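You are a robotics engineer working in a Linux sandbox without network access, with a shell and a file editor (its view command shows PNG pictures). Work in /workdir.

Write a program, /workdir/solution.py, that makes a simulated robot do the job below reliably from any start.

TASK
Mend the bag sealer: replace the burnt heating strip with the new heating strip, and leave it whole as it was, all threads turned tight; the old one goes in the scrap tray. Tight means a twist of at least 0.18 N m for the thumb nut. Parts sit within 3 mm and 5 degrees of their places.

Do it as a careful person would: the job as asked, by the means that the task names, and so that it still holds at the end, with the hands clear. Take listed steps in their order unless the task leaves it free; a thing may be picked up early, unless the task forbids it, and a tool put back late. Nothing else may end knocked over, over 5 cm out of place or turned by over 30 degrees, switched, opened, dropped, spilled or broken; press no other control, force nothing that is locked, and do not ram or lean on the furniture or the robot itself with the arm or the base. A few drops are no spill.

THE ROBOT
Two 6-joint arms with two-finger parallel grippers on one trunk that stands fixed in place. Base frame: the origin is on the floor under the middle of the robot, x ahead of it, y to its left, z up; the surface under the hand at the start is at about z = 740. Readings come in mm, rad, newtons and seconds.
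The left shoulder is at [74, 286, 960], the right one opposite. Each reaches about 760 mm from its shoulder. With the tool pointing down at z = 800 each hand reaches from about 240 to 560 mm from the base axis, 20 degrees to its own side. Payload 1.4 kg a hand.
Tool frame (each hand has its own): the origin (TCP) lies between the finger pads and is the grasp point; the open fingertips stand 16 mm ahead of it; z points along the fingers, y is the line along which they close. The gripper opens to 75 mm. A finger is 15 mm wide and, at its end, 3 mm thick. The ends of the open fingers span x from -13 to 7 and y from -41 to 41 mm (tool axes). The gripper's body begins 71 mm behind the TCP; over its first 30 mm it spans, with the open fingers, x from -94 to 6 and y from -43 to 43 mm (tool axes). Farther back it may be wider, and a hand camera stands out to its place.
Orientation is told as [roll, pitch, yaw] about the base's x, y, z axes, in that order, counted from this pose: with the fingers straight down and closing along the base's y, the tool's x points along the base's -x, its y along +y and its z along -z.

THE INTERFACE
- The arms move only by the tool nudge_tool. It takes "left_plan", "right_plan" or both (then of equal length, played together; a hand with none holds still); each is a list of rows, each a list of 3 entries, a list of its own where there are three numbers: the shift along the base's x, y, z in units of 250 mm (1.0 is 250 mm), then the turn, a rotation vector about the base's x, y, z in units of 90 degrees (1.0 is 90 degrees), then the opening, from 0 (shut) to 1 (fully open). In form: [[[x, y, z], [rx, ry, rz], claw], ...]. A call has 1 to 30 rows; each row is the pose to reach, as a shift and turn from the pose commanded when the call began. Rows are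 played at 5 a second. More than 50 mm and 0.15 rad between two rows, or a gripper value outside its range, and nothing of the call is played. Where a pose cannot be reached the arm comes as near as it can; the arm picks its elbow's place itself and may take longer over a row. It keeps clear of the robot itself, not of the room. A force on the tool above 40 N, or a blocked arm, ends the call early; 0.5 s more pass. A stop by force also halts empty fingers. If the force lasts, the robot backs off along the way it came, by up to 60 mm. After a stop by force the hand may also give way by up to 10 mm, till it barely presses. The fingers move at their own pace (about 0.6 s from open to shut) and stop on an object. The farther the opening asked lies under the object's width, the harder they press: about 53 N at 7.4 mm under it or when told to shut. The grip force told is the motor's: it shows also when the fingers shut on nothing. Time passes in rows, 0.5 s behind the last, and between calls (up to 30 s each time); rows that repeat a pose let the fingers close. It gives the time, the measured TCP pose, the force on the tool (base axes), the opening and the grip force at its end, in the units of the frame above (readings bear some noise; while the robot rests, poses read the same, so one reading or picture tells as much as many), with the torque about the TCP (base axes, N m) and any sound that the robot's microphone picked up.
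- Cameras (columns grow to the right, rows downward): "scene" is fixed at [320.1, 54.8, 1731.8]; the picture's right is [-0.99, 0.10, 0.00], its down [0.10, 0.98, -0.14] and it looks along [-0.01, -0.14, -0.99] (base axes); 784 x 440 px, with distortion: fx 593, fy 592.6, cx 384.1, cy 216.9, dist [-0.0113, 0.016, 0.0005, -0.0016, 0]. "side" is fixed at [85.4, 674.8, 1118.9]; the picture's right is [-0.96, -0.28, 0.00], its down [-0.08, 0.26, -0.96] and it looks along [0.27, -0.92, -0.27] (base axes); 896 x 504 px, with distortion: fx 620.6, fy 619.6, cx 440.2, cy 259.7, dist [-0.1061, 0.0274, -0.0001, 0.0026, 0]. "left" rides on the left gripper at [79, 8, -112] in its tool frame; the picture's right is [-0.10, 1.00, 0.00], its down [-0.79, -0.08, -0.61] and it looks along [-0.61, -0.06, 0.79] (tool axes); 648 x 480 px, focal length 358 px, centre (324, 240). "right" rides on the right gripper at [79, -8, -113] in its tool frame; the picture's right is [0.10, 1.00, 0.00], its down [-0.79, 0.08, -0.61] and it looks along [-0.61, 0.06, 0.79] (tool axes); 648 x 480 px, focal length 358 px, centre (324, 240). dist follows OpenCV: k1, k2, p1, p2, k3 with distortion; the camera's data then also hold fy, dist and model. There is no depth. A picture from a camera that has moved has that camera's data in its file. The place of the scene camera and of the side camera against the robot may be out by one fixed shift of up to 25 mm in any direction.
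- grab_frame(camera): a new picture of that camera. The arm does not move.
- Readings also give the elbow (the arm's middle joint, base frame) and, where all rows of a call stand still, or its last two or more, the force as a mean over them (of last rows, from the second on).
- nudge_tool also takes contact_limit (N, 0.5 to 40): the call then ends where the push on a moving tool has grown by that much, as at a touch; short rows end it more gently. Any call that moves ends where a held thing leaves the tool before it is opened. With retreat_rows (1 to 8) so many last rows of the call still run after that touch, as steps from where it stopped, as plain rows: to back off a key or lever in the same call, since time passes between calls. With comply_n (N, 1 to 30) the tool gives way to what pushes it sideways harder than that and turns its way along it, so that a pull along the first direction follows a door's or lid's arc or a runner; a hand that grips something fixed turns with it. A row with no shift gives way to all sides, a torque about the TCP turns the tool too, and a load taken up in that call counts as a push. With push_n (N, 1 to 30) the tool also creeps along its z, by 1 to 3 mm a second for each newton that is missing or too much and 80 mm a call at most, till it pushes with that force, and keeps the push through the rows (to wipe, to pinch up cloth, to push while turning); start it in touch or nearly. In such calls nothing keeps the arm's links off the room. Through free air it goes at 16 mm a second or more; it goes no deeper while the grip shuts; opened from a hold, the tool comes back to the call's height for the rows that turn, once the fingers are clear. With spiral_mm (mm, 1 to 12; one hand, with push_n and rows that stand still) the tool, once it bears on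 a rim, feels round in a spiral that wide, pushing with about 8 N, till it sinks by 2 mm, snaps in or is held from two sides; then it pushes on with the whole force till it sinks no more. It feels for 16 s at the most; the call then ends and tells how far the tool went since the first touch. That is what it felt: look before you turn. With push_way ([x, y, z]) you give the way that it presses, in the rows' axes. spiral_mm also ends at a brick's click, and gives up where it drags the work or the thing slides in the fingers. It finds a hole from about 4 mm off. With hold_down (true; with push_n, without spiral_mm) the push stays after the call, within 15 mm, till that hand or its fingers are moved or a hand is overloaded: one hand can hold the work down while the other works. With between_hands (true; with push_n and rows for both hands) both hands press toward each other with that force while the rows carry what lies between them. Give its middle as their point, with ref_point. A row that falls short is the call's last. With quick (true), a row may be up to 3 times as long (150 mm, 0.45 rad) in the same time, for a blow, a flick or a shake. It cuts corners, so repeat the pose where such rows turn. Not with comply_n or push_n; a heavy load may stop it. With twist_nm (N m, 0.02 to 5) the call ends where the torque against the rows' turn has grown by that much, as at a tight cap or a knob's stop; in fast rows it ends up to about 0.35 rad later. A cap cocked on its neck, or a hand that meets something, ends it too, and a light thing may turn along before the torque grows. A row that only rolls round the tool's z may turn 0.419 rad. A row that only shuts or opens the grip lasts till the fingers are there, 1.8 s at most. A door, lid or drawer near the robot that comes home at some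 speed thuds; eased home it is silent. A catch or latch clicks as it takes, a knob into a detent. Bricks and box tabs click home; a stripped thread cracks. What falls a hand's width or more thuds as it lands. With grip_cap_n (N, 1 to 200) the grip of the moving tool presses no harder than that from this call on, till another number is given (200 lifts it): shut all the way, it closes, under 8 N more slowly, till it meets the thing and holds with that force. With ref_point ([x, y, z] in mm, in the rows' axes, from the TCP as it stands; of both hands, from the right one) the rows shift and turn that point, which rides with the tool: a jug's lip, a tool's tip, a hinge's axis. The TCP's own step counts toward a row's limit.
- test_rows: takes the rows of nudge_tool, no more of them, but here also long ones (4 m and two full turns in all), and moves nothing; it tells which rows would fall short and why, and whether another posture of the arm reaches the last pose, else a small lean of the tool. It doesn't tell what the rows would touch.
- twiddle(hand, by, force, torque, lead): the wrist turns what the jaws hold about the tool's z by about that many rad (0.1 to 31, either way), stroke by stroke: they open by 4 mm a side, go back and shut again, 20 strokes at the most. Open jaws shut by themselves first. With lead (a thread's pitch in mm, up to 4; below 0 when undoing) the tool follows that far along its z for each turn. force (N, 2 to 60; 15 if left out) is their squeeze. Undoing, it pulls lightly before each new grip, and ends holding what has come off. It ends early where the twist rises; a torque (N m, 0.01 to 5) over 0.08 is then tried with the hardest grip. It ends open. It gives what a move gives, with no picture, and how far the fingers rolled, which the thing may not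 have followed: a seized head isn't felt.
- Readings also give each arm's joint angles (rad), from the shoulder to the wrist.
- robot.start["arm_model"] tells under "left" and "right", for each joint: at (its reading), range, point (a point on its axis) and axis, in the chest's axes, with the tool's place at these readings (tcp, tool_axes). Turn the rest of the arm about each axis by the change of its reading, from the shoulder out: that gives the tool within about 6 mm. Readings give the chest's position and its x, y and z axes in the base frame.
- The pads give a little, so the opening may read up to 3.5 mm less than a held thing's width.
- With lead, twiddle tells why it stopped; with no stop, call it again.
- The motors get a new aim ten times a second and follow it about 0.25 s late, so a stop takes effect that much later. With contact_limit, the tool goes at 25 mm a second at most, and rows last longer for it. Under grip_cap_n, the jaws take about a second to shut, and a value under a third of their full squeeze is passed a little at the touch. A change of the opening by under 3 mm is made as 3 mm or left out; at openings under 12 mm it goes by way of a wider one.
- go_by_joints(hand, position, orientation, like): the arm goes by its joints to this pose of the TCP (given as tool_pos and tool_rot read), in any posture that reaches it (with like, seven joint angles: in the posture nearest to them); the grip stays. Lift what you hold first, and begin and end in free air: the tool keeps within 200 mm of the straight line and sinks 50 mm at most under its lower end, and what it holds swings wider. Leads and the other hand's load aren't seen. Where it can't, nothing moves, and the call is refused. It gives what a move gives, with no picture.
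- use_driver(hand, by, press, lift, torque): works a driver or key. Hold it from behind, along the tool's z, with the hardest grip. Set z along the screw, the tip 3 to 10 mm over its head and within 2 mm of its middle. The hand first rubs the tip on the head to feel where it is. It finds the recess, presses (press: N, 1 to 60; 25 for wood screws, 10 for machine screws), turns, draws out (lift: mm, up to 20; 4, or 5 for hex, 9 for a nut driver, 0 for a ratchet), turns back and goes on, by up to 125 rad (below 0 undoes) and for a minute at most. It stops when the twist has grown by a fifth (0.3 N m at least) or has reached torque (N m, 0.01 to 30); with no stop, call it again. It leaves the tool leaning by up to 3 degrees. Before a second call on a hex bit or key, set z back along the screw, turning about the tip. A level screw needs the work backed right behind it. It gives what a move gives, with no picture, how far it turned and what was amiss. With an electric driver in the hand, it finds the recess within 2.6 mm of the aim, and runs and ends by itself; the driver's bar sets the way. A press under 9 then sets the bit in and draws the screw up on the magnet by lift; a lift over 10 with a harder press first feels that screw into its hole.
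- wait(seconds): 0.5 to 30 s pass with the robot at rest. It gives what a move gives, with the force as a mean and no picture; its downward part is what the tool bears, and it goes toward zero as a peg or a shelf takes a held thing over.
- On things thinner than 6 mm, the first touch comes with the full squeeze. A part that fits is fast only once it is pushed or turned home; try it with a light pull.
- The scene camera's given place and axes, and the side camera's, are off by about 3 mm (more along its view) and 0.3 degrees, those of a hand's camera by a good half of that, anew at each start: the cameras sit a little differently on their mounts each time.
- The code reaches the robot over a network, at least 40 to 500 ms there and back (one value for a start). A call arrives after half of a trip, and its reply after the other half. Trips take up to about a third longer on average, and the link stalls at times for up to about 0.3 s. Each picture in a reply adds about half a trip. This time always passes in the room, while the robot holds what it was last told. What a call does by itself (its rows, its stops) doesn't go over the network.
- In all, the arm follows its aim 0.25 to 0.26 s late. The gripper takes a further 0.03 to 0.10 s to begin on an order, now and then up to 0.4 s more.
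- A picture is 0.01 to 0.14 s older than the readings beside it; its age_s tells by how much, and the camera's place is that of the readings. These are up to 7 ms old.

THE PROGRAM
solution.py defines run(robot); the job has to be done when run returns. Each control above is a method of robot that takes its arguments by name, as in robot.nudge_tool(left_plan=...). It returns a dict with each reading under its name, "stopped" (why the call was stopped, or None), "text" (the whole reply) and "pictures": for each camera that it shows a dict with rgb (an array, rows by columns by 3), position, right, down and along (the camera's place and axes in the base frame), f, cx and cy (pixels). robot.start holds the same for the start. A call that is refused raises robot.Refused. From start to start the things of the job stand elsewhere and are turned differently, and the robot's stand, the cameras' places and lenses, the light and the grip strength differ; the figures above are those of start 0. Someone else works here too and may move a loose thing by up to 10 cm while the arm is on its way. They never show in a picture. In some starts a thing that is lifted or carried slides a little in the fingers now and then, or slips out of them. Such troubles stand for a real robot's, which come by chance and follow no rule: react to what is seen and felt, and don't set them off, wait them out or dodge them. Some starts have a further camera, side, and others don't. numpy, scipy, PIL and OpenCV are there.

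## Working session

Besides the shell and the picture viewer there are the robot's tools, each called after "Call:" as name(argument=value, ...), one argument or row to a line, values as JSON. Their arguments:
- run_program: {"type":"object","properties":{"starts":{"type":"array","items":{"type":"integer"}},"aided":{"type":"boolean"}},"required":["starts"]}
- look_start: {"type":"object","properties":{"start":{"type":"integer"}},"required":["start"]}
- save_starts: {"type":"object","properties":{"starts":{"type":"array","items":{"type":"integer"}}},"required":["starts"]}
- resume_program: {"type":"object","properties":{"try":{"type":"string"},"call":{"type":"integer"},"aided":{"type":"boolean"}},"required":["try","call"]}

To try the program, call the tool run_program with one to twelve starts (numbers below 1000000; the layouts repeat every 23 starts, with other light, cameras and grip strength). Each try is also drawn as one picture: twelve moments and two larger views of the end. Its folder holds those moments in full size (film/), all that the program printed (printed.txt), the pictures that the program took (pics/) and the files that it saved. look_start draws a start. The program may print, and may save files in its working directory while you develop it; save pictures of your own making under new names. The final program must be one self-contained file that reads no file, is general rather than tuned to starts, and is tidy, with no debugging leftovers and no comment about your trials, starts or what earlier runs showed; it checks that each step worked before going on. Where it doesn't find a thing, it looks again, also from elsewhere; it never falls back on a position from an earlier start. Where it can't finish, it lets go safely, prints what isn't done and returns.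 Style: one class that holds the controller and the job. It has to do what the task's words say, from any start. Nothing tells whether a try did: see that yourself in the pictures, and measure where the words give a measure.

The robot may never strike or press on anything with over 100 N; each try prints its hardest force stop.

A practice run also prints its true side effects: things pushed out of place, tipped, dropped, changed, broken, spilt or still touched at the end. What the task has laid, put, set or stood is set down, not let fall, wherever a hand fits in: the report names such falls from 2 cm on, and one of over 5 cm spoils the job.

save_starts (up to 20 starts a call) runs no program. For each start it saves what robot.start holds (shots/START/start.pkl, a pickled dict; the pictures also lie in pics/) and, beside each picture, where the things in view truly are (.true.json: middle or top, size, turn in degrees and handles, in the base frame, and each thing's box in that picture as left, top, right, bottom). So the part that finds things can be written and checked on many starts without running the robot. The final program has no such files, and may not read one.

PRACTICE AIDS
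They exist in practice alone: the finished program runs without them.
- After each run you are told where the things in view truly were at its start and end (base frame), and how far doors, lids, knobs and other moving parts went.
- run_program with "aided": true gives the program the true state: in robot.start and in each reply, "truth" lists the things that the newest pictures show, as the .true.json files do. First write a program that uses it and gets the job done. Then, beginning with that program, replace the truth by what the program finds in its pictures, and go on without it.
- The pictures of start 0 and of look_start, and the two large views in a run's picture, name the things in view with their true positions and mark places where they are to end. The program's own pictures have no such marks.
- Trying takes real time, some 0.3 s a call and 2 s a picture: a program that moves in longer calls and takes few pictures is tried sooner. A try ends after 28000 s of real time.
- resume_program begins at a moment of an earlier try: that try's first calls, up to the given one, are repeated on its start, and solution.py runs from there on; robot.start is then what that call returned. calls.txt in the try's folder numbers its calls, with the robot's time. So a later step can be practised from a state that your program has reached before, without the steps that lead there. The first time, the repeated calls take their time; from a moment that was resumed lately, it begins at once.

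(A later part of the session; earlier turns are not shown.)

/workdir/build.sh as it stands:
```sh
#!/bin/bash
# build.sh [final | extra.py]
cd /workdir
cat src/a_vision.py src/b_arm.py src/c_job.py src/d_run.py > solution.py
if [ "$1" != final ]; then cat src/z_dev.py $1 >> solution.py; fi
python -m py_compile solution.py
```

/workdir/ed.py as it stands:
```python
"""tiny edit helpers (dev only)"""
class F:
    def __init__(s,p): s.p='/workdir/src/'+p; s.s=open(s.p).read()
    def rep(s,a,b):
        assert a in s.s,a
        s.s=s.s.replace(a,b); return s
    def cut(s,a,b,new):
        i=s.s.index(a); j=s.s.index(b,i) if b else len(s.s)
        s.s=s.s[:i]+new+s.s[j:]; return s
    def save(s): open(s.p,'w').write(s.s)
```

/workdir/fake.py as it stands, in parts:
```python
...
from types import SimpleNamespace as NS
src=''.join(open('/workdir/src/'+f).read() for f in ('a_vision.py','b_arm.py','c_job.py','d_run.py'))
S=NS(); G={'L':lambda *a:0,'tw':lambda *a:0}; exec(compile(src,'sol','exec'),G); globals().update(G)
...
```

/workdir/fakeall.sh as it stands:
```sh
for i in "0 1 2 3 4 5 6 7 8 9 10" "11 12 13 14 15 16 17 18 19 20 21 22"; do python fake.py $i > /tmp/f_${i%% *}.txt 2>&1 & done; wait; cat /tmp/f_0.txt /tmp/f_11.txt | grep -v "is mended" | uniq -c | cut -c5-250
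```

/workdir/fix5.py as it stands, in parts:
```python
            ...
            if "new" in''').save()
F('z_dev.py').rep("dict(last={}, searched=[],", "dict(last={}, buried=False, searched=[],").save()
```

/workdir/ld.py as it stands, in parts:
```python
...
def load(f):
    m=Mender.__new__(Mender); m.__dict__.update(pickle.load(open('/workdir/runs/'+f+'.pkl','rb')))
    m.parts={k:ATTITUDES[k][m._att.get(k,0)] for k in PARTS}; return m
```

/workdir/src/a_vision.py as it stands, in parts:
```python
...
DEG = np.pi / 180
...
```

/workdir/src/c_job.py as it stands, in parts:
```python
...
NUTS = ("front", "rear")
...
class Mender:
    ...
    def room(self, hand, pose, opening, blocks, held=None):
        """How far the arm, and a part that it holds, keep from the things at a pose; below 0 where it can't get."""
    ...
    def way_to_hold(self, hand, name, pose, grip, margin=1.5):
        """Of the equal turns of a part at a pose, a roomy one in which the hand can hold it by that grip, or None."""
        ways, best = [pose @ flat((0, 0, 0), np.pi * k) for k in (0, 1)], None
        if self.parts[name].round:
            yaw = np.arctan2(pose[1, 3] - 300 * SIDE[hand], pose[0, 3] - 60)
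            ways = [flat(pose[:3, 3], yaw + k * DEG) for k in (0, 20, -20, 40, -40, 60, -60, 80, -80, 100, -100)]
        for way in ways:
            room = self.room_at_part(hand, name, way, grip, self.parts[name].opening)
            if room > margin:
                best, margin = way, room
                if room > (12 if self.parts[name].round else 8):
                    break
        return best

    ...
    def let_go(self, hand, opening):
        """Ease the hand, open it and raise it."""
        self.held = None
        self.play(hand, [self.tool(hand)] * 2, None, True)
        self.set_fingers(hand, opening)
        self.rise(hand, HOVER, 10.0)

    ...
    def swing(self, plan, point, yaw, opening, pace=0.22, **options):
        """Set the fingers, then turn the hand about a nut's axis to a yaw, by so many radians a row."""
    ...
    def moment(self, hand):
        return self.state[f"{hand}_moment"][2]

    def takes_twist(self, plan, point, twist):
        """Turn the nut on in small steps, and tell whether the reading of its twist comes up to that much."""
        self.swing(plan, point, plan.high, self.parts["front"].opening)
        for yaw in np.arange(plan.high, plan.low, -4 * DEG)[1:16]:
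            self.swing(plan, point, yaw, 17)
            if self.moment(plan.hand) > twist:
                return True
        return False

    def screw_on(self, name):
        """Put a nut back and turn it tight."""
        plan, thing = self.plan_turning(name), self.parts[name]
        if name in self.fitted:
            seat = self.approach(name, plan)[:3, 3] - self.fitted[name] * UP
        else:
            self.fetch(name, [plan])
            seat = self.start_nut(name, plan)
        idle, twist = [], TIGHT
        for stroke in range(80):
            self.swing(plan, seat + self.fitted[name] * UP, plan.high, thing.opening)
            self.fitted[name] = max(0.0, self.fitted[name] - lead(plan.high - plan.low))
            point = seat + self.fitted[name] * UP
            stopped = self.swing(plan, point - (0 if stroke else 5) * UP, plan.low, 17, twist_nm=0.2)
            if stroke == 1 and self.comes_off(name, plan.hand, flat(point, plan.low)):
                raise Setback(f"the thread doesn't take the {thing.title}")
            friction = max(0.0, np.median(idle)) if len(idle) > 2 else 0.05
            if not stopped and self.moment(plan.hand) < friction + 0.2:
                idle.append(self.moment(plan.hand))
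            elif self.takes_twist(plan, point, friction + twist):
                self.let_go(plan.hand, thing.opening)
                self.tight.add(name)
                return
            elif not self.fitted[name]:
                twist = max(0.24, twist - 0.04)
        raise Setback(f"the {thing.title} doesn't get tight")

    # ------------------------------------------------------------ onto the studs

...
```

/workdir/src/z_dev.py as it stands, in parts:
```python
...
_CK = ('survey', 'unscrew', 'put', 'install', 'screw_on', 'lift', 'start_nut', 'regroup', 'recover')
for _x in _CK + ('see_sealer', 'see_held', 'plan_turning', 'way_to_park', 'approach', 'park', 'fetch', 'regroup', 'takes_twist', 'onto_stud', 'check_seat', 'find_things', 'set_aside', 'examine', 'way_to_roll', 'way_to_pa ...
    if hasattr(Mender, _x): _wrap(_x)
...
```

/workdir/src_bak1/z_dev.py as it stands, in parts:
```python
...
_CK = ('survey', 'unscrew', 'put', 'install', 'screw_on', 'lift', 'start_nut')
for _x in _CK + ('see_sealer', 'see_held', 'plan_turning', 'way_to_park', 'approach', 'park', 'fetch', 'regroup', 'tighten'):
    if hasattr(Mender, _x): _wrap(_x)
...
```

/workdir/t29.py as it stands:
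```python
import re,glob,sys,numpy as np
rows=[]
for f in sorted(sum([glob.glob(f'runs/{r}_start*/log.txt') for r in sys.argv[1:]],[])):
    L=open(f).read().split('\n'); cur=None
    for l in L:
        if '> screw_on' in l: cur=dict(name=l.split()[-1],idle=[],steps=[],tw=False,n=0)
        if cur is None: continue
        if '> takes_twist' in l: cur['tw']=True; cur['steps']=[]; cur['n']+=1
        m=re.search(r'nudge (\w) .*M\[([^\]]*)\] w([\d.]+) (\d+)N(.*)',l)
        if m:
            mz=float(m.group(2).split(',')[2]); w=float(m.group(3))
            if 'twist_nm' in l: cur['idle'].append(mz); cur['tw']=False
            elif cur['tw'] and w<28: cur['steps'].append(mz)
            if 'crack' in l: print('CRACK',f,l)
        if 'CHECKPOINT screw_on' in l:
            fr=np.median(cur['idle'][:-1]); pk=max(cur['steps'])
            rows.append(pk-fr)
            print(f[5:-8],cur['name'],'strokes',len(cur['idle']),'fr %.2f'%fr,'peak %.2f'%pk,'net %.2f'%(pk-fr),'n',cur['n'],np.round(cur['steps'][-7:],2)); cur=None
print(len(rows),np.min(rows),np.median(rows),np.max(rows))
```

```bash
cd /workdir && ls shots | head -3; f=$(ls shots/*/pics/*scene*.true.json | head -1); python3 -c "
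import json,sys
d=json.load(open('$f'))
for t in (d if isinstance(d,list) else d.get('things',d)): print(json.dumps(t)[:420])
"; sed -n 150,166p runs/067_start173/log.txt | cut -c1-200
```

```text
0
1
10
{"name": "bag sealer", "centre": [472.0, -126.0, 803.0], "size": [320.0, 93.0, 126.0], "yaw": -97.0, "tilt": 0, "foot_top_z": [740.0, 866.0], "box": [237, 84, 305, 296]}
{"name": "new heating strip", "centre": [277.0, -247.0, 748.0], "size": [236.0, 14.0, 9.0], "yaw": -95.0, "tilt": 0, "foot_top_z": [744.0, 753.0], "box": [382, 52, 393, 187]}
{"name": "strip cover", "centre": [480.0, -98.0, 823.0], "size": [246.0, 24.0, 11.0], "yaw": -97.0, "tilt": 0, "foot_top_z": [818.0, 829.0], "box": [255, 132, 280, 290]}
{"name": "thumb nut", "centre": [493.0, 9.0, 836.0], "size": [26.0, 26.0, 14.0], "yaw": -97.0, "tilt": 0, "foot_top_z": [829.0, 843.0], "box": [252, 271, 271, 288]}
{"name": "thumb nut", "centre": [466.0, -206.0, 836.0], "size": [26.0, 26.0, 14.0], "yaw": -97.0, "tilt": 0, "foot_top_z": [829.0, 843.0], "box": [260, 131, 278, 149]}
{"name": "burnt heating strip", "centre": [480.0, -98.0, 821.0], "size": [236.0, 14.0, 9.0], "yaw": -97.0, "tilt": 0, "foot_top_z": [817.0, 826.0]}
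{"name": "scrap tray", "top": [326.0, 146.0, 744.0], "size": [314.0, 104.0], "yaw": 174.0}
{"name": "sealer arm", "centre": [441.0, -398.0, 958.0], "moves": "turns", "axis": [0.99, -0.13, 0.0], "pivot": [458.0, -270.0, 854.0], "now": 140.0, "shut_open": [0.0, 140.0], "box": [258, 79, 269, 102]}
{"name": "spares tray", "centre": [256.0, -241.0, 748.0], "size": [320.0, 110.0, 16.0], "yaw": -101.0, "tilt": 0, "foot_top_z": [740.0, 756.0], "box": [360, 29, 439, 214]}
{"name": "scrap tray", "centre": [326.0, 146.0, 748.0], "size": [320.0, 110.0, 16.0], "yaw": 174.0, "tilt": 0, "foot_top_z": [740.0, 756.0], "box": [283, 321, 483, 392]}
{"name": "bag sealer leaflet", "centre": [674.0, -124.0, 873.0], "size": [420.0, 193.0, 265.0], "yaw": -91.0, "tilt": 0, "foot_top_z": [740.0, 1005.0], "box": [36, 29, 223, 360]}
 348.8 #119   nudge r n4 d[-0.4 -0.9 27.3] r[-0.  -0.   0.1]  -> [324.1, 53.1, 784.7] F[0.0, -0.4, -0.5] M[0.03, 0.0, -0.04] w37.3 0N 
 348.8 #119 CHECKPOINT put 119
 348.8 #119 CHECKPOINT unscrew 119
 348.8 #119 > park cover
 348.8 #119 > way_to_park cover
 348.8 #119    spot right [ 240. -455.  751.] [  0.    0.  -88.3] cpu 37.05
 348.8 #119 > approach cover
 381.9 #120   nudge r n12 d[ 110.1 -130.1   76. ] r[ 3.2  0.  23. ]  -> [435.2, -77.8, 865.4] F[-1.1, -1.3, 0.1] M[0.0, -0.02, 0.0] w32.2 0N 
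 381.9 #121   locate 18 sealer_model span 8 share 0.94 vis 0.56 chg [ 1.54  2.48  1.02 -0.18  0.31  0.05] sd [0.49 0.02 0.18 0.11 0.2  0.02]
 383.9 #122   nudge r n3 d[ -2.9   3.4 -13.9] r[-0.  -0.   0.1]  -> [434.5, -74.9, 853.7] F[0.2, -0.7, -0.1] M[-0.03, -0.03, 0.01] w32.2 0N 
 385.0 #123   nudge r n2 d[-1.1  0.3 -1.2] r[-0.4  0.4 -0.1]  -> [433.2, -74.5, 851.8] F[-0.2, -0.2, 0.0] M[0.0, -0.01, 0.03] w32.2 0N 
 386.9 #124   nudge r n6 d[ -0.5  -0.  -16.1] r[-0.3  0.3 -0.1] {'contact_limit': 15} -> [432.4, -73.1, 835.2] F[-0.1, 0.3, -0.7] M[-0.02, 0.02, 0.02] w32.2 0N 
 388.5 #125   nudge r n3 d[ 0.  -0.1 -0.1] r[-0.  0.  0.]  -> [432.2, -73.3, 835.1] F[0.9, -0.2, 0.5] M[0.09, -0.01, 0.0] w23.5 60N 
 388.5 #125 > lift
 391.6 #126   nudge r n12 d[ 0.3  1.3 41.6] r[-0.2  0.1  0.2]  -> [430.8, -72.8, 867.7] F[-0.5, 0.3, -1.1] M[-0.04, 0.03, -0.01] w23.5 60N 
 391.6 #126 CHECKPOINT lift 126
 391.6 #126 > put
```

```bash
cd /workdir && cat > /tmp/e2.py <<'EOF'
import sys; sys.path.insert(0,'/workdir')
from ed import F
c=F('c_job.py')
c.rep('''        """Of the equal turns of a part at a pose, a roomy one in which the hand can hold it by that grip, or None."""
''','''        """Of the equal turns of a part at a pose, a roomy one in which the hand can hold it by that grip, or None.

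        The cover is kept the same way round unless that leaves hardly any room.
        """
''')
c.rep('''if room > (12 if self.parts[name].round else 8):''','''if room > (12 if name in NUTS else 4 if name == "cover" else 8):''')
c.rep('''    def takes_twist(self, plan, point, twist):
        """Turn the nut on in small steps, and tell whether the reading of its twist comes up to that much."""
        self.swing(plan, point, plan.high, self.parts["front"].opening)
        for yaw in np.arange(plan.high, plan.low, -4 * DEG)[1:16]:
            self.swing(plan, point, yaw, 17)
            if self.moment(plan.hand) > twist:
                return True
        return False
''','''    def tighten(self, plan, point, twist):
        """Turn the nut on in small steps, till the reading of its twist comes up to that much. Returns the highest."""
        self.swing(plan, point, plan.high, self.parts["front"].opening)
        highest = 0.0
        for yaw in np.arange(plan.high, plan.low, -4 * DEG)[1:16]:
            self.swing(plan, point, yaw, 17)
            highest = max(highest, self.moment(plan.hand))
            if highest > twist:
                break
        return highest
''')
c.rep('''                idle.append(self.moment(plan.hand))
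            elif self.takes_twist(plan, point, friction + twist):
                self.let_go(plan.hand, thing.opening)
                self.tight.add(name)
                return
            elif not self.fitted[name]:
                twist = max(0.24, twist - 0.04)
''','''                idle.append(self.moment(plan.hand))
                continue
            reached = self.tighten(plan, point, friction + twist) - friction
            if reached > twist:
                self.let_go(plan.hand, thing.opening)
                self.tight.add(name)
                return
            if reached > 0.18 and not self.fitted[name]:    # the fingers slip on the seated nut
                twist = max(0.24, twist - 0.04)
''')
c.save()
z=F('z_dev.py'); z.rep("'takes_twist'","'tighten'"); z.save()
EOF
python3 /tmp/e2.py; grep -n "round" src/c_job.py | sed -n 1,12p; awk 'length>120' src/[a-d]*.py; grep -n "takes_twist" *.py | head
```

```text
11:    is_round, radius = half[0] == half[1], max(half[1], depth / 2)
14:        title=title, model=model, pattern=pattern, round=is_round, half=half, depth=depth, seat=frame(seat),
16:        hole=np.array([0 if is_round else -STUD_X, 0, -depth / 2]),
33:    if not thing.round:
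41:                         grips if thing.round else bar_grips(min(depth, 14))))
377:        spin, swing = (0.01, 0) if thing.round else (5, span // 4) if about[0] else (90, 3 * span)
401:        priors = ([(1.5, 0.6, 1, 1, 1.5, 0.01), (6, 0.8, 5, 2, 15, 0.01)] if thing.round else
408:        view.blind |= shade(view, [at(view.tool @ held.pose, drum(0, 13, (-14, 0)) if thing.round else thing.hull)])
481:        xs = np.linspace(-1, 1, 61) * (1 if thing.round else thing.half[0])
488:        slope = 0 if thing.round else min(np.linspace(-0.6, 0.6, 121), key=lambda slope: (tops - slope * xs).max())
499:                  if other in self.lying or other in self.fitted and thing.round] + self.searched * fallen
507:                                [0] if thing.round else np.arange(0, 180, max(2, 200 // thing.half[0])) * DEG):
e_1.py:238:    def takes_twist(self, plan, point, twist):
e_1.py:266:            elif self.takes_twist(plan, point, friction + twist):
solution.py:1616:    def takes_twist(self, plan, point, twist):
solution.py:1644:            elif self.takes_twist(plan, point, friction + twist):
solution.py:1927:for _x in _CK + ('see_sealer', 'see_held', 'plan_turning', 'way_to_park', 'approach', 'park', 'fetch', 'regroup', 'takes_twist', 'onto_stud', 'check_seat', 'find_things', 'set_aside', 'examine', 'way_to_roll', 'way_to_pass', 'pass_over'):
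t29.py:8:        if '> takes_twist' in l: cur['tw']=True; cur['steps']=[]; cur['n']+=1
```

```bash
cd /workdir && sed -i 's/if room > (12 if name in NUTS else 4 if name == "cover" else 8):/if room > (12 if self.parts[name].round else 4 if name == "cover" else 8):/' src/c_job.py && sed -i "s/'> takes_twist' in l/('> takes_twist' in l or '> tighten' in l)/" t29.py && cp /tmp/f_0.txt /tmp/f_0.old && cp /tmp/f_11.txt /tmp/f_11.old && ./build.sh && bash fakeall.sh > /tmp/fa.txt; diff <(cat /tmp/f_0.old /tmp/f_11.old | sed 's/cpu[0-9]*//') <(cat /tmp/f_0.txt /tmp/f_11.txt | sed 's/cpu[0-9]*//') | cut -c1-220; grep -c " ok " /tmp/fa.txt; python3 t29.py 067 | tail -30; python3 t29.py 066 | tail -30
```

```text
23
067_start172 front strokes 16 fr 0.03 peak 0.37 net 0.34 n 1 [0.29 0.3  0.36 0.27 0.35 0.37 0.02]
067_start172 rear strokes 16 fr 0.01 peak 0.37 net 0.36 n 1 [ 0.23  0.17  0.22  0.28  0.37 -0.03]
067_start173 front strokes 16 fr 0.02 peak 0.37 net 0.35 n 1 [ 0.16  0.23  0.23  0.25  0.34  0.37 -0.08]
067_start173 rear strokes 17 fr 0.02 peak 0.40 net 0.38 n 1 [ 0.19  0.27  0.28  0.35  0.29  0.4  -0.03]
067_start174 front strokes 16 fr 0.02 peak 0.36 net 0.34 n 1 [0.13 0.21 0.26 0.25 0.3  0.36 0.  ]
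067_start174 rear strokes 17 fr 0.02 peak 0.45 net 0.43 n 1 [0.18 0.22 0.2  0.32 0.32 0.45 0.06]
067_start175 front strokes 24 fr 0.03 peak 0.37 net 0.34 n 1 [0.12 0.16 0.18 0.35 0.34 0.37 0.05]
067_start175 rear strokes 16 fr 0.02 peak 0.46 net 0.44 n 1 [ 0.14  0.23  0.24  0.34  0.33  0.46 -0.03]
067_start176 front strokes 16 fr 0.02 peak 0.36 net 0.34 n 1 [ 0.12  0.27  0.36 -0.05]
067_start176 rear strokes 22 fr 0.00 peak 0.34 net 0.34 n 1 [0.28 0.29 0.31 0.2  0.32 0.34 0.  ]
067_start177 front strokes 16 fr 0.02 peak 0.37 net 0.35 n 1 [0.15 0.24 0.27 0.26 0.33 0.37 0.  ]
067_start177 rear strokes 16 fr 0.02 peak 0.38 net 0.36 n 1 [0.15 0.22 0.23 0.28 0.31 0.38 0.01]
067_start178 front strokes 16 fr 0.02 peak 0.39 net 0.37 n 1 [0.08 0.16 0.23 0.26 0.31 0.39 0.  ]
067_start178 rear strokes 22 fr 0.02 peak 0.39 net 0.37 n 1 [0.19 0.22 0.3  0.28 0.31 0.39 0.  ]
067_start179 front strokes 16 fr 0.01 peak 0.38 net 0.37 n 1 [0.31 0.32 0.33 0.2  0.27 0.38 0.01]
067_start179 rear strokes 16 fr 0.01 peak 0.36 net 0.35 n 1 [ 0.22  0.22  0.2   0.28  0.33  0.36 -0.04]
067_start180 front strokes 16 fr 0.01 peak 0.36 net 0.35 n 1 [ 0.14  0.17  0.23  0.36 -0.02]
067_start180 rear strokes 22 fr 0.02 peak 0.39 net 0.37 n 1 [ 0.16  0.23  0.25  0.33  0.35  0.39 -0.03]
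067_start181 front strokes 18 fr 0.04 peak 0.49 net 0.45 n 1 [0.3  0.22 0.25 0.26 0.35 0.49 0.09]
067_start181 rear strokes 17 fr 0.02 peak 0.45 net 0.43 n 1 [0.13 0.16 0.22 0.27 0.33 0.45 0.01]
067_start182 front strokes 16 fr 0.01 peak 0.35 net 0.34 n 1 [ 0.12  0.18  0.23  0.29  0.3   0.35 -0.02]
067_start182 rear strokes 25 fr -0.02 peak 0.42 net 0.44 n 21 [0.17 0.16 0.25 0.29 0.29 0.42 0.11]
067_start183 front strokes 16 fr 0.02 peak 0.37 net 0.35 n 1 [ 0.18  0.22  0.27  0.31  0.37 -0.06]
067_start183 rear strokes 23 fr 0.01 peak 0.38 net 0.36 n 1 [ 0.17  0.18  0.27  0.27  0.31  0.38 -0.03]
24 0.33999999999999997 0.36 0.45
066_start160 front strokes 16 fr 0.03 peak 0.40 net 0.37 n 1 [0.2  0.21 0.31 0.29 0.3  0.4  0.  ]
066_start160 rear strokes 23 fr 0.01 peak 0.38 net 0.36 n 1 [ 0.13  0.22  0.24  0.28  0.31  0.38 -0.04]
066_start161 front strokes 17 fr 0.03 peak 0.39 net 0.36 n 1 [0.12 0.09 0.21 0.21 0.33 0.39 0.05]
066_start161 rear strokes 23 fr 0.03 peak 0.41 net 0.38 n 1 [ 0.22  0.29  0.22  0.27  0.34  0.41 -0.03]
066_start162 front strokes 16 fr 0.02 peak 0.40 net 0.38 n 1 [0.2  0.16 0.24 0.22 0.26 0.4  0.06]
066_start162 rear strokes 17 fr 0.01 peak 0.46 net 0.45 n 1 [0.14 0.2  0.22 0.31 0.3  0.46 0.  ]
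066_start163 front strokes 16 fr 0.00 peak 0.36 net 0.36 n 1 [0.12 0.26 0.15 0.22 0.32 0.36 0.03]
066_start163 rear strokes 22 fr 0.00 peak 0.34 net 0.34 n 1 [ 0.14  0.21  0.24  0.34 -0.01]
066_start164 front strokes 16 fr 0.02 peak 0.43 net 0.41 n 1 [ 0.08  0.28  0.18  0.29  0.27  0.43 -0.05]
066_start164 rear strokes 22 fr 0.02 peak 0.38 net 0.36 n 1 [0.13 0.21 0.2  0.32 0.38 0.05]
066_start165 front strokes 16 fr 0.02 peak 0.37 net 0.35 n 1 [ 0.2   0.14  0.22  0.22  0.26  0.37 -0.02]
066_start165 rear strokes 17 fr 0.03 peak 0.40 net 0.37 n 1 [0.15 0.23 0.26 0.3  0.28 0.4  0.06]
066_start166 front strokes 16 fr 0.01 peak 0.43 net 0.42 n 1 [ 0.16  0.21  0.28  0.33  0.33  0.43 -0.02]
066_start166 rear strokes 22 fr 0.01 peak 0.36 net 0.35 n 1 [ 0.13  0.16  0.24  0.31  0.33  0.36 -0.01]
066_start167 front strokes 17 fr 0.02 peak 0.49 net 0.47 n 1 [ 0.19  0.23  0.21  0.29  0.34  0.49 -0.01]
066_start167 rear strokes 17 fr 0.04 peak 0.45 net 0.42 n 1 [ 0.17  0.24  0.25  0.25  0.32  0.45 -0.03]
066_start168 front strokes 16 fr 0.00 peak 0.40 net 0.40 n 1 [0.18 0.2  0.25 0.29 0.4  0.  ]
066_start168 rear strokes 22 fr 0.01 peak 0.37 net 0.36 n 1 [0.15 0.2  0.26 0.26 0.37 0.04]
066_start169 front strokes 16 fr 0.02 peak 0.43 net 0.41 n 1 [0.29 0.23 0.28 0.35 0.35 0.43 0.  ]
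066_start169 rear strokes 17 fr 0.01 peak 0.35 net 0.34 n 1 [0.13 0.19 0.23 0.33 0.3  0.35 0.04]
066_start170 front strokes 16 fr 0.02 peak 0.42 net 0.40 n 1 [ 0.27  0.18  0.22  0.24  0.27  0.42 -0.02]
066_start170 rear strokes 22 fr 0.01 peak 0.36 net 0.35 n 1 [0.15 0.2  0.2  0.26 0.32 0.36 0.01]
066_start171 front strokes 16 fr 0.02 peak 0.37 net 0.35 n 1 [ 0.19  0.22  0.27  0.33  0.32  0.37 -0.11]
066_start171 rear strokes 17 fr 0.03 peak 0.36 net 0.33 n 1 [0.13 0.18 0.23 0.25 0.3  0.36 0.01]
24 0.32999999999999996 0.3675 0.47
```

Call:
run_program(
  starts=[184,185,186,187,188,189,190,191,192,193,194,195],
)

```text
start 184: the program ran to its end; ended at 850 s after 399 calls; force stops 0; side effects: none; picture: runs/068_start184/film.png
truly, at the start (base frame, mm): bag sealer middle [472.0, -126.0, 803.0], turned -97.0 degrees; new heating strip middle [277.0, -247.0, 748.0], turned -95.0 degrees; strip cover middle [480.0, -98.0, 823.0], turned -97.0 degrees; thumb nut middle [493.0, 9.0, 836.0], turned -97.0 degrees; thumb nut middle [466.0, -205.0, 836.0], turned -97.0 degrees; burnt heating strip middle [480.0, -98.0, 821.0], turned -97.0 degrees; scrap tray top [326.0, 146.0, 744.0], turned 175.0 degrees; sealer arm middle [442.0, -398.0, 958.0], turned to 140.0 degrees (shut 0.0, open 140.0); scrap tray middle [326.0, 146.0, 748.0], turned 175.0 degrees; spares tray middle [256.0, -241.0, 748.0], turned -101.0 degrees; bag sealer leaflet middle [674.0, -124.0, 873.0], turned -91.0 degrees
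truly, at the end (base frame, mm): bag sealer middle [472.0, -125.0, 803.0], turned -97.0 degrees; new heating strip middle [480.0, -97.0, 821.0], turned -97.0 degrees; strip cover middle [480.0, -97.0, 823.0], turned -97.0 degrees; thumb nut middle [492.0, 9.0, 836.0], turned -141.0 degrees; thumb nut middle [466.0, -205.0, 836.0], turned -140.0 degrees; burnt heating strip middle [335.0, 150.0, 748.0], turned 175.0 degrees; scrap tray top [326.0, 147.0, 744.0], turned 175.0 degrees; sealer arm middle [442.0, -398.0, 958.0], turned to 140.0 degrees (shut 0.0, open 140.0); spares tray middle [256.0, -241.0, 748.0], turned -101.0 degrees; scrap tray middle [326.0, 147.0, 748.0], turned 175.0 degrees
truly, parts that move: sealer arm turns from 0 (shut) to 140 (open) degrees: 140 at the start, 140 to 140 on the way, 140 at the end
Setback: the strip cover isn't where it was.
The sealer is mended.
cpu 37

start 185: the program ran to its end; ended at 792 s after 345 calls; force stops 0; side effects: none; picture: runs/068_start185/film.png
truly, at the start (base frame, mm): bag sealer middle [468.0, -73.0, 803.0], turned -99.0 degrees; new heating strip middle [283.0, -43.0, 748.0], turned 107.0 degrees; strip cover middle [476.0, -46.0, 823.0], turned -99.0 degrees; thumb nut middle [493.0, 60.0, 836.0], turned -99.0 degrees; thumb nut middle [460.0, -153.0, 836.0], turned -99.0 degrees; scrap tray top [383.0, 282.0, 744.0], turned -174.0 degrees; sealer arm middle [431.0, -345.0, 958.0], turned to 140.0 degrees (shut 0.0, open 140.0); spares tray middle [295.0, -78.0, 748.0], turned -86.0 degrees; scrap tray middle [383.0, 282.0, 748.0], turned -174.0 degrees
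truly, at the end (base frame, mm): bag sealer middle [468.0, -73.0, 803.0], turned -99.0 degrees; new heating strip middle [476.0, -45.0, 821.0], turned 82.0 degrees; strip cover middle [477.0, -45.0, 823.0], turned -98.0 degrees; thumb nut middle [493.0, 60.0, 836.0], turned -159.0 degrees; thumb nut middle [460.0, -153.0, 836.0], turned -172.0 degrees; burnt heating strip middle [387.0, 259.0, 748.0], turned 6.0 degrees; scrap tray top [383.0, 282.0, 744.0], turned -174.0 degrees; sealer arm middle [431.0, -345.0, 958.0], turned to 140.0 degrees (shut 0.0, open 140.0); scrap tray middle [383.0, 282.0, 748.0], turned -174.0 degrees; spares tray middle [295.0, -78.0, 748.0], turned -86.0 degrees
truly, parts that move: sealer arm turns from 0 (shut) to 140 (open) degrees: 140 at the start, 140 to 140 on the way, 140 at the end
The sealer is mended.
cpu 31

start 186: the program ran to its end; ended at 865 s after 368 calls; force stops 0; side effects: none; picture: runs/068_start186/film.png
truly, at the start (base frame, mm): bag sealer middle [446.0, -79.0, 803.0], turned -88.0 degrees; new heating strip middle [237.0, -75.0, 748.0], turned -92.0 degrees; strip cover middle [449.0, -51.0, 823.0], turned -88.0 degrees; thumb nut middle [445.0, 57.0, 836.0], turned -88.0 degrees; thumb nut middle [454.0, -159.0, 836.0], turned -88.0 degrees; burnt heating strip middle [449.0, -51.0, 821.0], turned -88.0 degrees; scrap tray top [366.0, 228.0, 744.0], turned -161.0 degrees; spares tray middle [232.0, -75.0, 748.0], turned -92.0 degrees; sealer arm middle [461.0, -353.0, 958.0], turned to 140.0 degrees (shut 0.0, open 140.0); scrap tray middle [366.0, 228.0, 748.0], turned -161.0 degrees; bag sealer leaflet middle [673.0, -18.0, 873.0], turned -95.0 degrees
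truly, at the end (base frame, mm): bag sealer middle [446.0, -79.0, 803.0], turned -87.0 degrees; new heating strip middle [448.0, -50.0, 821.0], turned -87.0 degrees; strip cover middle [449.0, -50.0, 823.0], turned -87.0 degrees; thumb nut middle [444.0, 57.0, 836.0], turned -157.0 degrees; thumb nut middle [453.0, -159.0, 836.0], turned -137.0 degrees; burnt heating strip middle [370.0, 230.0, 748.0], turned 18.0 degrees; scrap tray top [366.0, 228.0, 744.0], turned -161.0 degrees; sealer arm middle [462.0, -353.0, 958.0], turned to 140.0 degrees (shut 0.0, open 140.0); scrap tray middle [366.0, 228.0, 748.0], turned -161.0 degrees; spares tray middle [232.0, -75.0, 748.0], turned -92.0 degrees
truly, parts that move: sealer arm turns from 0 (shut) to 140 (open) degrees: 140 at the start, 140 to 140 on the way, 140 at the end
The sealer is mended.
cpu 32

start 187: the program ran to its end; ended at 864 s after 393 calls; force stops 0; side effects: none; picture: runs/068_start187/film.png
truly, at the start (base frame, mm): bag sealer middle [467.0, -121.0, 803.0], turned -98.0 degrees; new heating strip middle [275.0, -66.0, 748.0], turned -90.0 degrees; strip cover middle [475.0, -94.0, 823.0], turned -98.0 degrees; thumb nut middle [490.0, 13.0, 836.0], turned -98.0 degrees; thumb nut middle [460.0, -201.0, 836.0], turned -98.0 degrees; scrap tray top [377.0, 194.0, 744.0], turned 180.0 degrees; sealer arm middle [432.0, -393.0, 958.0], turned to 140.0 degrees (shut 0.0, open 140.0); spares tray middle [270.0, -66.0, 748.0], turned -90.0 degrees; scrap tray middle [377.0, 194.0, 748.0], turned 180.0 degrees; bag sealer leaflet middle [672.0, -107.0, 873.0], turned -93.0 degrees
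truly, at the end (base frame, mm): bag sealer middle [466.0, -121.0, 803.0], turned -98.0 degrees; new heating strip middle [474.0, -93.0, 821.0], turned -98.0 degrees; strip cover middle [475.0, -93.0, 823.0], turned -98.0 degrees; thumb nut middle [489.0, 13.0, 836.0], turned -160.0 degrees; thumb nut middle [459.0, -201.0, 836.0], turned -141.0 degrees; burnt heating strip middle [378.0, 192.0, 748.0], turned 1.0 degrees; scrap tray top [377.0, 194.0, 744.0], turned 180.0 degrees; sealer arm middle [433.0, -393.0, 958.0], turned to 140.0 degrees (shut 0.0, open 140.0); scrap tray middle [377.0, 194.0, 748.0], turned 180.0 degrees; spares tray middle [270.0, -66.0, 748.0], turned -90.0 degrees
truly, parts that move: sealer arm turns from 0 (shut) to 140 (open) degrees: 140 at the start, 140 to 140 on the way, 140 at the end
Setback: the burnt strip slipped out of the fingers.
The sealer is mended.
cpu 55

start 188: the program ran to its end; ended at 816 s after 355 calls; force stops 0; side effects: none; picture: runs/068_start188/film.png
truly, at the start (base frame, mm): bag sealer middle [442.0, -47.0, 803.0], turned -97.0 degrees; new heating strip middle [243.0, -80.0, 748.0], turned 88.0 degrees; strip cover middle [450.0, -20.0, 823.0], turned -97.0 degrees; thumb nut middle [463.0, 87.0, 836.0], turned -97.0 degrees; thumb nut middle [436.0, -127.0, 836.0], turned -97.0 degrees; scrap tray top [344.0, 268.0, 744.0], turned 178.0 degrees; sealer arm middle [410.0, -319.0, 958.0], turned to 140.0 degrees (shut 0.0, open 140.0); spares tray middle [248.0, -53.0, 748.0], turned -90.0 degrees; scrap tray middle [344.0, 268.0, 748.0], turned 178.0 degrees; bag sealer leaflet middle [675.0, 57.0, 873.0], turned -85.0 degrees
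truly, at the end (base frame, mm): bag sealer middle [442.0, -47.0, 803.0], turned -97.0 degrees; new heating strip middle [450.0, -19.0, 821.0], turned 83.0 degrees; strip cover middle [450.0, -19.0, 823.0], turned -97.0 degrees; thumb nut middle [464.0, 87.0, 836.0], turned -160.0 degrees; thumb nut middle [436.0, -127.0, 836.0], turned -169.0 degrees; burnt heating strip middle [357.0, 262.0, 748.0], turned -2.0 degrees; scrap tray top [344.0, 268.0, 744.0], turned 178.0 degrees; sealer arm middle [410.0, -319.0, 958.0], turned to 140.0 degrees (shut 0.0, open 140.0); scrap tray middle [344.0, 268.0, 748.0], turned 178.0 degrees; spares tray middle [248.0, -53.0, 748.0], turned -90.0 degrees
truly, parts that move: sealer arm turns from 0 (shut) to 140 (open) degrees: 140 at the start, 140 to 140 on the way, 140 at the end
The sealer is mended.
cpu 33

start 189: the program ran to its end; ended at 881 s after 377 calls; force stops 0; side effects: none; picture: runs/068_start189/film.png
truly, at the start (base frame, mm): bag sealer middle [445.0, -44.0, 803.0], turned -89.0 degrees; new heating strip middle [221.0, -89.0, 748.0], turned 93.0 degrees; strip cover middle [449.0, -16.0, 823.0], turned -89.0 degrees; thumb nut middle [447.0, 92.0, 836.0], turned -89.0 degrees; thumb nut middle [451.0, -124.0, 836.0], turned -89.0 degrees; burnt heating strip middle [449.0, -16.0, 821.0], turned -89.0 degrees; scrap tray top [391.0, 277.0, 744.0], turned 177.0 degrees; sealer arm middle [454.0, -318.0, 958.0], turned to 140.0 degrees (shut 0.0, open 140.0); spares tray middle [245.0, -61.0, 748.0], turned -99.0 degrees; scrap tray middle [391.0, 277.0, 748.0], turned 177.0 degrees; bag sealer leaflet middle [670.0, -84.0, 873.0], turned -106.0 degrees
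truly, at the end (base frame, mm): bag sealer middle [445.0, -44.0, 803.0], turned -89.0 degrees; new heating strip middle [449.0, -15.0, 821.0], turned 91.0 degrees; strip cover middle [449.0, -16.0, 823.0], turned -89.0 degrees; thumb nut middle [446.0, 92.0, 836.0], turned -153.0 degrees; thumb nut middle [450.0, -124.0, 836.0], turned -124.0 degrees; burnt heating strip middle [403.0, 277.0, 748.0], turned -5.0 degrees; scrap tray top [391.0, 277.0, 744.0], turned 177.0 degrees; sealer arm middle [454.0, -318.0, 958.0], turned to 140.0 degrees (shut 0.0, open 140.0); scrap tray middle [391.0, 277.0, 748.0], turned 177.0 degrees; spares tray middle [245.0, -61.0, 748.0], turned -99.0 degrees
truly, parts that move: sealer arm turns from 0 (shut) to 140 (open) degrees: 140 at the start, 140 to 140 on the way, 140 at the end
Setback: the new strip isn't where it was.
The sealer is mended.
cpu 39

start 190: the program ran to its end; ended at 900 s after 383 calls; force stops 0; side effects: none; picture: runs/068_start190/film.png
truly, at the start (base frame, mm): bag sealer middle [460.0, -120.0, 803.0], turned -104.0 degrees; new heating strip middle [254.0, -145.0, 748.0], turned 95.0 degrees; strip cover middle [471.0, -94.0, 823.0], turned -104.0 degrees; thumb nut middle [497.0, 11.0, 836.0], turned -104.0 degrees; thumb nut middle [445.0, -199.0, 836.0], turned -104.0 degrees; burnt heating strip middle [471.0, -94.0, 821.0], turned -104.0 degrees; scrap tray top [438.0, 143.0, 744.0], turned -180.0 degrees; sealer arm middle [397.0, -387.0, 958.0], turned to 140.0 degrees (shut 0.0, open 140.0); spares tray middle [281.0, -122.0, 748.0], turned -84.0 degrees; scrap tray middle [438.0, 143.0, 748.0], turned -180.0 degrees; bag sealer leaflet middle [722.0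, -174.0, 873.0], turned -100.0 degrees
truly, at the end (base frame, mm): bag sealer middle [460.0, -120.0, 803.0], turned -104.0 degrees; new heating strip middle [472.0, -94.0, 821.0], turned 76.0 degrees; strip cover middle [472.0, -95.0, 823.0], turned -104.0 degrees; thumb nut middle [498.0, 11.0, 836.0], turned -180.0 degrees; thumb nut middle [445.0, -199.0, 836.0], turned -176.0 degrees; burnt heating strip middle [444.0, 145.0, 748.0], turned 1.0 degrees; scrap tray top [438.0, 143.0, 744.0], turned -180.0 degrees; sealer arm middle [397.0, -387.0, 958.0], turned to 140.0 degrees (shut 0.0, open 140.0); spares tray middle [281.0, -122.0, 748.0], turned -84.0 degrees; scrap tray middle [438.0, 143.0, 748.0], turned -180.0 degrees
truly, parts that move: sealer arm turns from 0 (shut) to 140 (open) degrees: 140 at the start, 140 to 140 on the way, 140 at the end
The sealer is mended.
cpu 47

start 191: the program ran to its end; ended at 953 s after 360 calls; force stops 0; side effects: none; picture: runs/068_start191/film.png
truly, at the start (base frame, mm): bag sealer middle [441.0, -194.0, 803.0], turned -113.0 degrees; new heating strip middle [246.0, -168.0, 748.0], turned -89.0 degrees; strip cover middle [456.0, -170.0, 823.0], turned -113.0 degrees; thumb nut middle [497.0, -70.0, 836.0], turned -113.0 degrees; thumb nut middle [414.0, -270.0, 836.0], turned -113.0 degrees; scrap tray top [364.0, 136.0, 744.0], turned -165.0 degrees; sealer arm middle [339.0, -449.0, 958.0], turned to 140.0 degrees (shut 0.0, open 140.0); spares tray middle [241.0, -168.0, 748.0], turned -89.0 degrees; scrap tray middle [364.0, 136.0, 748.0], turned -165.0 degrees; bag sealer leaflet middle [674.0, -147.0, 873.0], turned -93.0 degrees
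truly, at the end (base frame, mm): bag sealer middle [441.0, -194.0, 803.0], turned -113.0 degrees; new heating strip middle [457.0, -170.0, 821.0], turned -113.0 degrees; strip cover middle [457.0, -170.0, 823.0], turned -113.0 degrees; thumb nut middle [497.0, -71.0, 836.0], turned -171.0 degrees; thumb nut middle [414.0, -270.0, 836.0], turned -148.0 degrees; burnt heating strip middle [375.0, 139.0, 748.0], turned -165.0 degrees; scrap tray top [364.0, 136.0, 744.0], turned -165.0 degrees; sealer arm middle [339.0, -449.0, 958.0], turned to 140.0 degrees (shut 0.0, open 140.0); spares tray middle [241.0, -168.0, 748.0], turned -89.0 degrees; scrap tray middle [364.0, 136.0, 748.0], turned -165.0 degrees
truly, parts that move: sealer arm turns from 0 (shut) to 140 (open) degrees: 140 at the start, 140 to 140 on the way, 140 at the end
The sealer is mended.
cpu 29

start 192: the program ran to its end; ended at 991 s after 473 calls; force stops 0; side effects: none; picture: runs/068_start192/film.png
truly, at the start (base frame, mm): bag sealer middle [466.0, -62.0, 803.0], turned -75.0 degrees; new heating strip middle [288.0, -2.0, 748.0], turned -88.0 degrees; strip cover middle [462.0, -34.0, 823.0], turned -75.0 degrees; thumb nut middle [435.0, 70.0, 836.0], turned -75.0 degrees; thumb nut middle [490.0, -139.0, 836.0], turned -75.0 degrees; scrap tray top [383.0, 276.0, 744.0], turned -176.0 degrees; spares tray middle [284.0, -27.0, 748.0], turned -97.0 degrees; scrap tray middle [383.0, 276.0, 748.0], turned -176.0 degrees; sealer arm middle [539.0, -327.0, 958.0], turned to 140.0 degrees (shut 0.0, open 140.0)
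truly, at the end (base frame, mm): bag sealer middle [465.0, -62.0, 803.0], turned -75.0 degrees; new heating strip middle [461.0, -34.0, 821.0], turned -75.0 degrees; strip cover middle [462.0, -33.0, 823.0], turned -75.0 degrees; thumb nut middle [434.0, 70.0, 836.0], turned -137.0 degrees; thumb nut middle [490.0, -139.0, 836.0], turned -107.0 degrees; burnt heating strip middle [395.0, 271.0, 748.0], turned 3.0 degrees; scrap tray top [383.0, 276.0, 744.0], turned -176.0 degrees; scrap tray middle [383.0, 276.0, 748.0], turned -176.0 degrees; sealer arm middle [539.0, -326.0, 958.0], turned to 140.0 degrees (shut 0.0, open 140.0); spares tray middle [284.0, -27.0, 748.0], turned -97.0 degrees
truly, parts that move: sealer arm turns from 0 (shut) to 140 (open) degrees: 140 at the start, 140 to 140 on the way, 140 at the end
Setback: the new strip slipped out of the fingers.
The sealer is mended.
cpu 66

start 193: the program ran to its end; ended at 1045 s after 521 calls; force stops 0; side effects: none; picture: runs/068_start193/film.png
truly, at the start (base frame, mm): bag sealer middle [434.0, -133.0, 803.0], turned -99.0 degrees; new heating strip middle [179.0, -143.0, 744.0], turned 90.0 degrees; strip cover middle [443.0, -106.0, 823.0], turned -99.0 degrees; thumb nut middle [460.0, 1.0, 836.0], turned -99.0 degrees; thumb nut middle [426.0, -213.0, 836.0], turned -99.0 degrees; scrap tray top [326.0, 144.0, 744.0], turned -178.0 degrees; sealer arm middle [394.0, -404.0, 958.0], turned to 140.0 degrees (shut 0.0, open 140.0); scrap tray middle [326.0, 144.0, 748.0], turned -178.0 degrees; spares tray middle [271.0, -161.0, 748.0], turned -92.0 degrees; bag sealer leaflet middle [676.0, -96.0, 873.0], turned -81.0 degrees
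truly, at the end (base frame, mm): bag sealer middle [434.0, -133.0, 803.0], turned -99.0 degrees; new heating strip middle [443.0, -105.0, 821.0], turned 81.0 degrees; strip cover middle [443.0, -106.0, 823.0], turned -99.0 degrees; thumb nut middle [459.0, 1.0, 836.0], turned -161.0 degrees; thumb nut middle [425.0, -213.0, 836.0], turned -148.0 degrees; burnt heating strip middle [335.0, 143.0, 748.0], turned -179.0 degrees; scrap tray top [326.0, 144.0, 744.0], turned -178.0 degrees; sealer arm middle [395.0, -404.0, 958.0], turned to 140.0 degrees (shut 0.0, open 140.0); spares tray middle [271.0, -161.0, 748.0], turned -92.0 degrees; scrap tray middle [326.0, 144.0, 748.0], turned -178.0 degrees
truly, parts that move: sealer arm turns from 0 (shut) to 140 (open) degrees: 140 at the start, 140 to 140 on the way, 140 at the end
Setback: the new strip isn't where it was.
Setback: the new strip slipped out of the fingers.
The sealer is mended.
cpu 68

start 194: the program ran to its end; ended at 869 s after 374 calls; force stops 0; side effects: none; picture: runs/068_start194/film.png
truly, at the start (base frame, mm): bag sealer middle [485.0, -179.0, 803.0], turned -87.0 degrees; new heating strip middle [308.0, -178.0, 748.0], turned 107.0 degrees; strip cover middle [488.0, -151.0, 823.0], turned -87.0 degrees; thumb nut middle [482.0, -43.0, 836.0], turned -87.0 degrees; thumb nut middle [493.0, -259.0, 836.0], turned -87.0 degrees; burnt heating strip middle [488.0, -151.0, 821.0], turned -87.0 degrees; scrap tray top [379.0, 182.0, 744.0], turned 171.0 degrees; spares tray middle [306.0, -146.0, 748.0], turned -93.0 degrees; sealer arm middle [502.0, -453.0, 958.0], turned to 140.0 degrees (shut 0.0, open 140.0); scrap tray middle [379.0, 182.0, 748.0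], turned 171.0 degrees
truly, at the end (base frame, mm): bag sealer middle [485.0, -179.0, 803.0], turned -87.0 degrees; new heating strip middle [487.0, -150.0, 821.0], turned -87.0 degrees; strip cover middle [488.0, -150.0, 823.0], turned -87.0 degrees; thumb nut middle [482.0, -43.0, 836.0], turned -152.0 degrees; thumb nut middle [493.0, -259.0, 836.0], turned -123.0 degrees; burnt heating strip middle [384.0, 184.0, 748.0], turned 170.0 degrees; scrap tray top [379.0, 182.0, 744.0], turned 171.0 degrees; sealer arm middle [502.0, -453.0, 958.0], turned to 140.0 degrees (shut 0.0, open 140.0); spares tray middle [306.0, -146.0, 748.0], turned -93.0 degrees; scrap tray middle [379.0, 182.0, 748.0], turned 171.0 degrees
truly, parts that move: sealer arm turns from 0 (shut) to 140 (open) degrees: 140 at the start, 140 to 140 on the way, 140 at the end
The sealer is mended.
cpu 36

start 195: the program ran to its end; ended at 921 s after 341 calls; force stops 0; side effects: none; picture: runs/068_start195/film.png
truly, at the start (base frame, mm): bag sealer middle [445.0, -112.0, 803.0], turned -69.0 degrees; new heating strip middle [243.0, -209.0, 748.0], turned -86.0 degrees; strip cover middle [438.0, -85.0, 823.0], turned -69.0 degrees; thumb nut middle [399.0, 16.0, 836.0], turned -69.0 degrees; thumb nut middle [478.0, -185.0, 836.0], turned -69.0 degrees; scrap tray top [337.0, 185.0, 744.0], turned 168.0 degrees; sealer arm middle [549.0, -366.0, 958.0], turned to 140.0 degrees (shut 0.0, open 140.0); spares tray middle [238.0, -210.0, 748.0], turned -86.0 degrees; scrap tray middle [337.0, 185.0, 748.0], turned 168.0 degrees; bag sealer leaflet middle [674.0, -106.0, 873.0], turned -87.0 degrees
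truly, at the end (base frame, mm): bag sealer middle [444.0, -112.0, 803.0], turned -68.0 degrees; new heating strip middle [437.0, -84.0, 821.0], turned -68.0 degrees; strip cover middle [438.0, -83.0, 823.0], turned -68.0 degrees; thumb nut middle [398.0, 16.0, 836.0], turned -140.0 degrees; thumb nut middle [477.0, -185.0, 836.0], turned -127.0 degrees; burnt heating strip middle [365.0, 161.0, 748.0], turned -12.0 degrees; scrap tray top [337.0, 186.0, 744.0], turned 168.0 degrees; spares tray middle [238.0, -210.0, 748.0], turned -86.0 degrees; sealer arm middle [549.0, -365.0, 958.0], turned to 140.0 degrees (shut 0.0, open 140.0); scrap tray middle [337.0, 186.0, 748.0], turned 168.0 degrees
truly, parts that move: sealer arm turns from 0 (shut) to 140 (open) degrees: 140 at the start, 140 to 140 on the way, 140 at the end
The sealer is mended.
cpu 32
```

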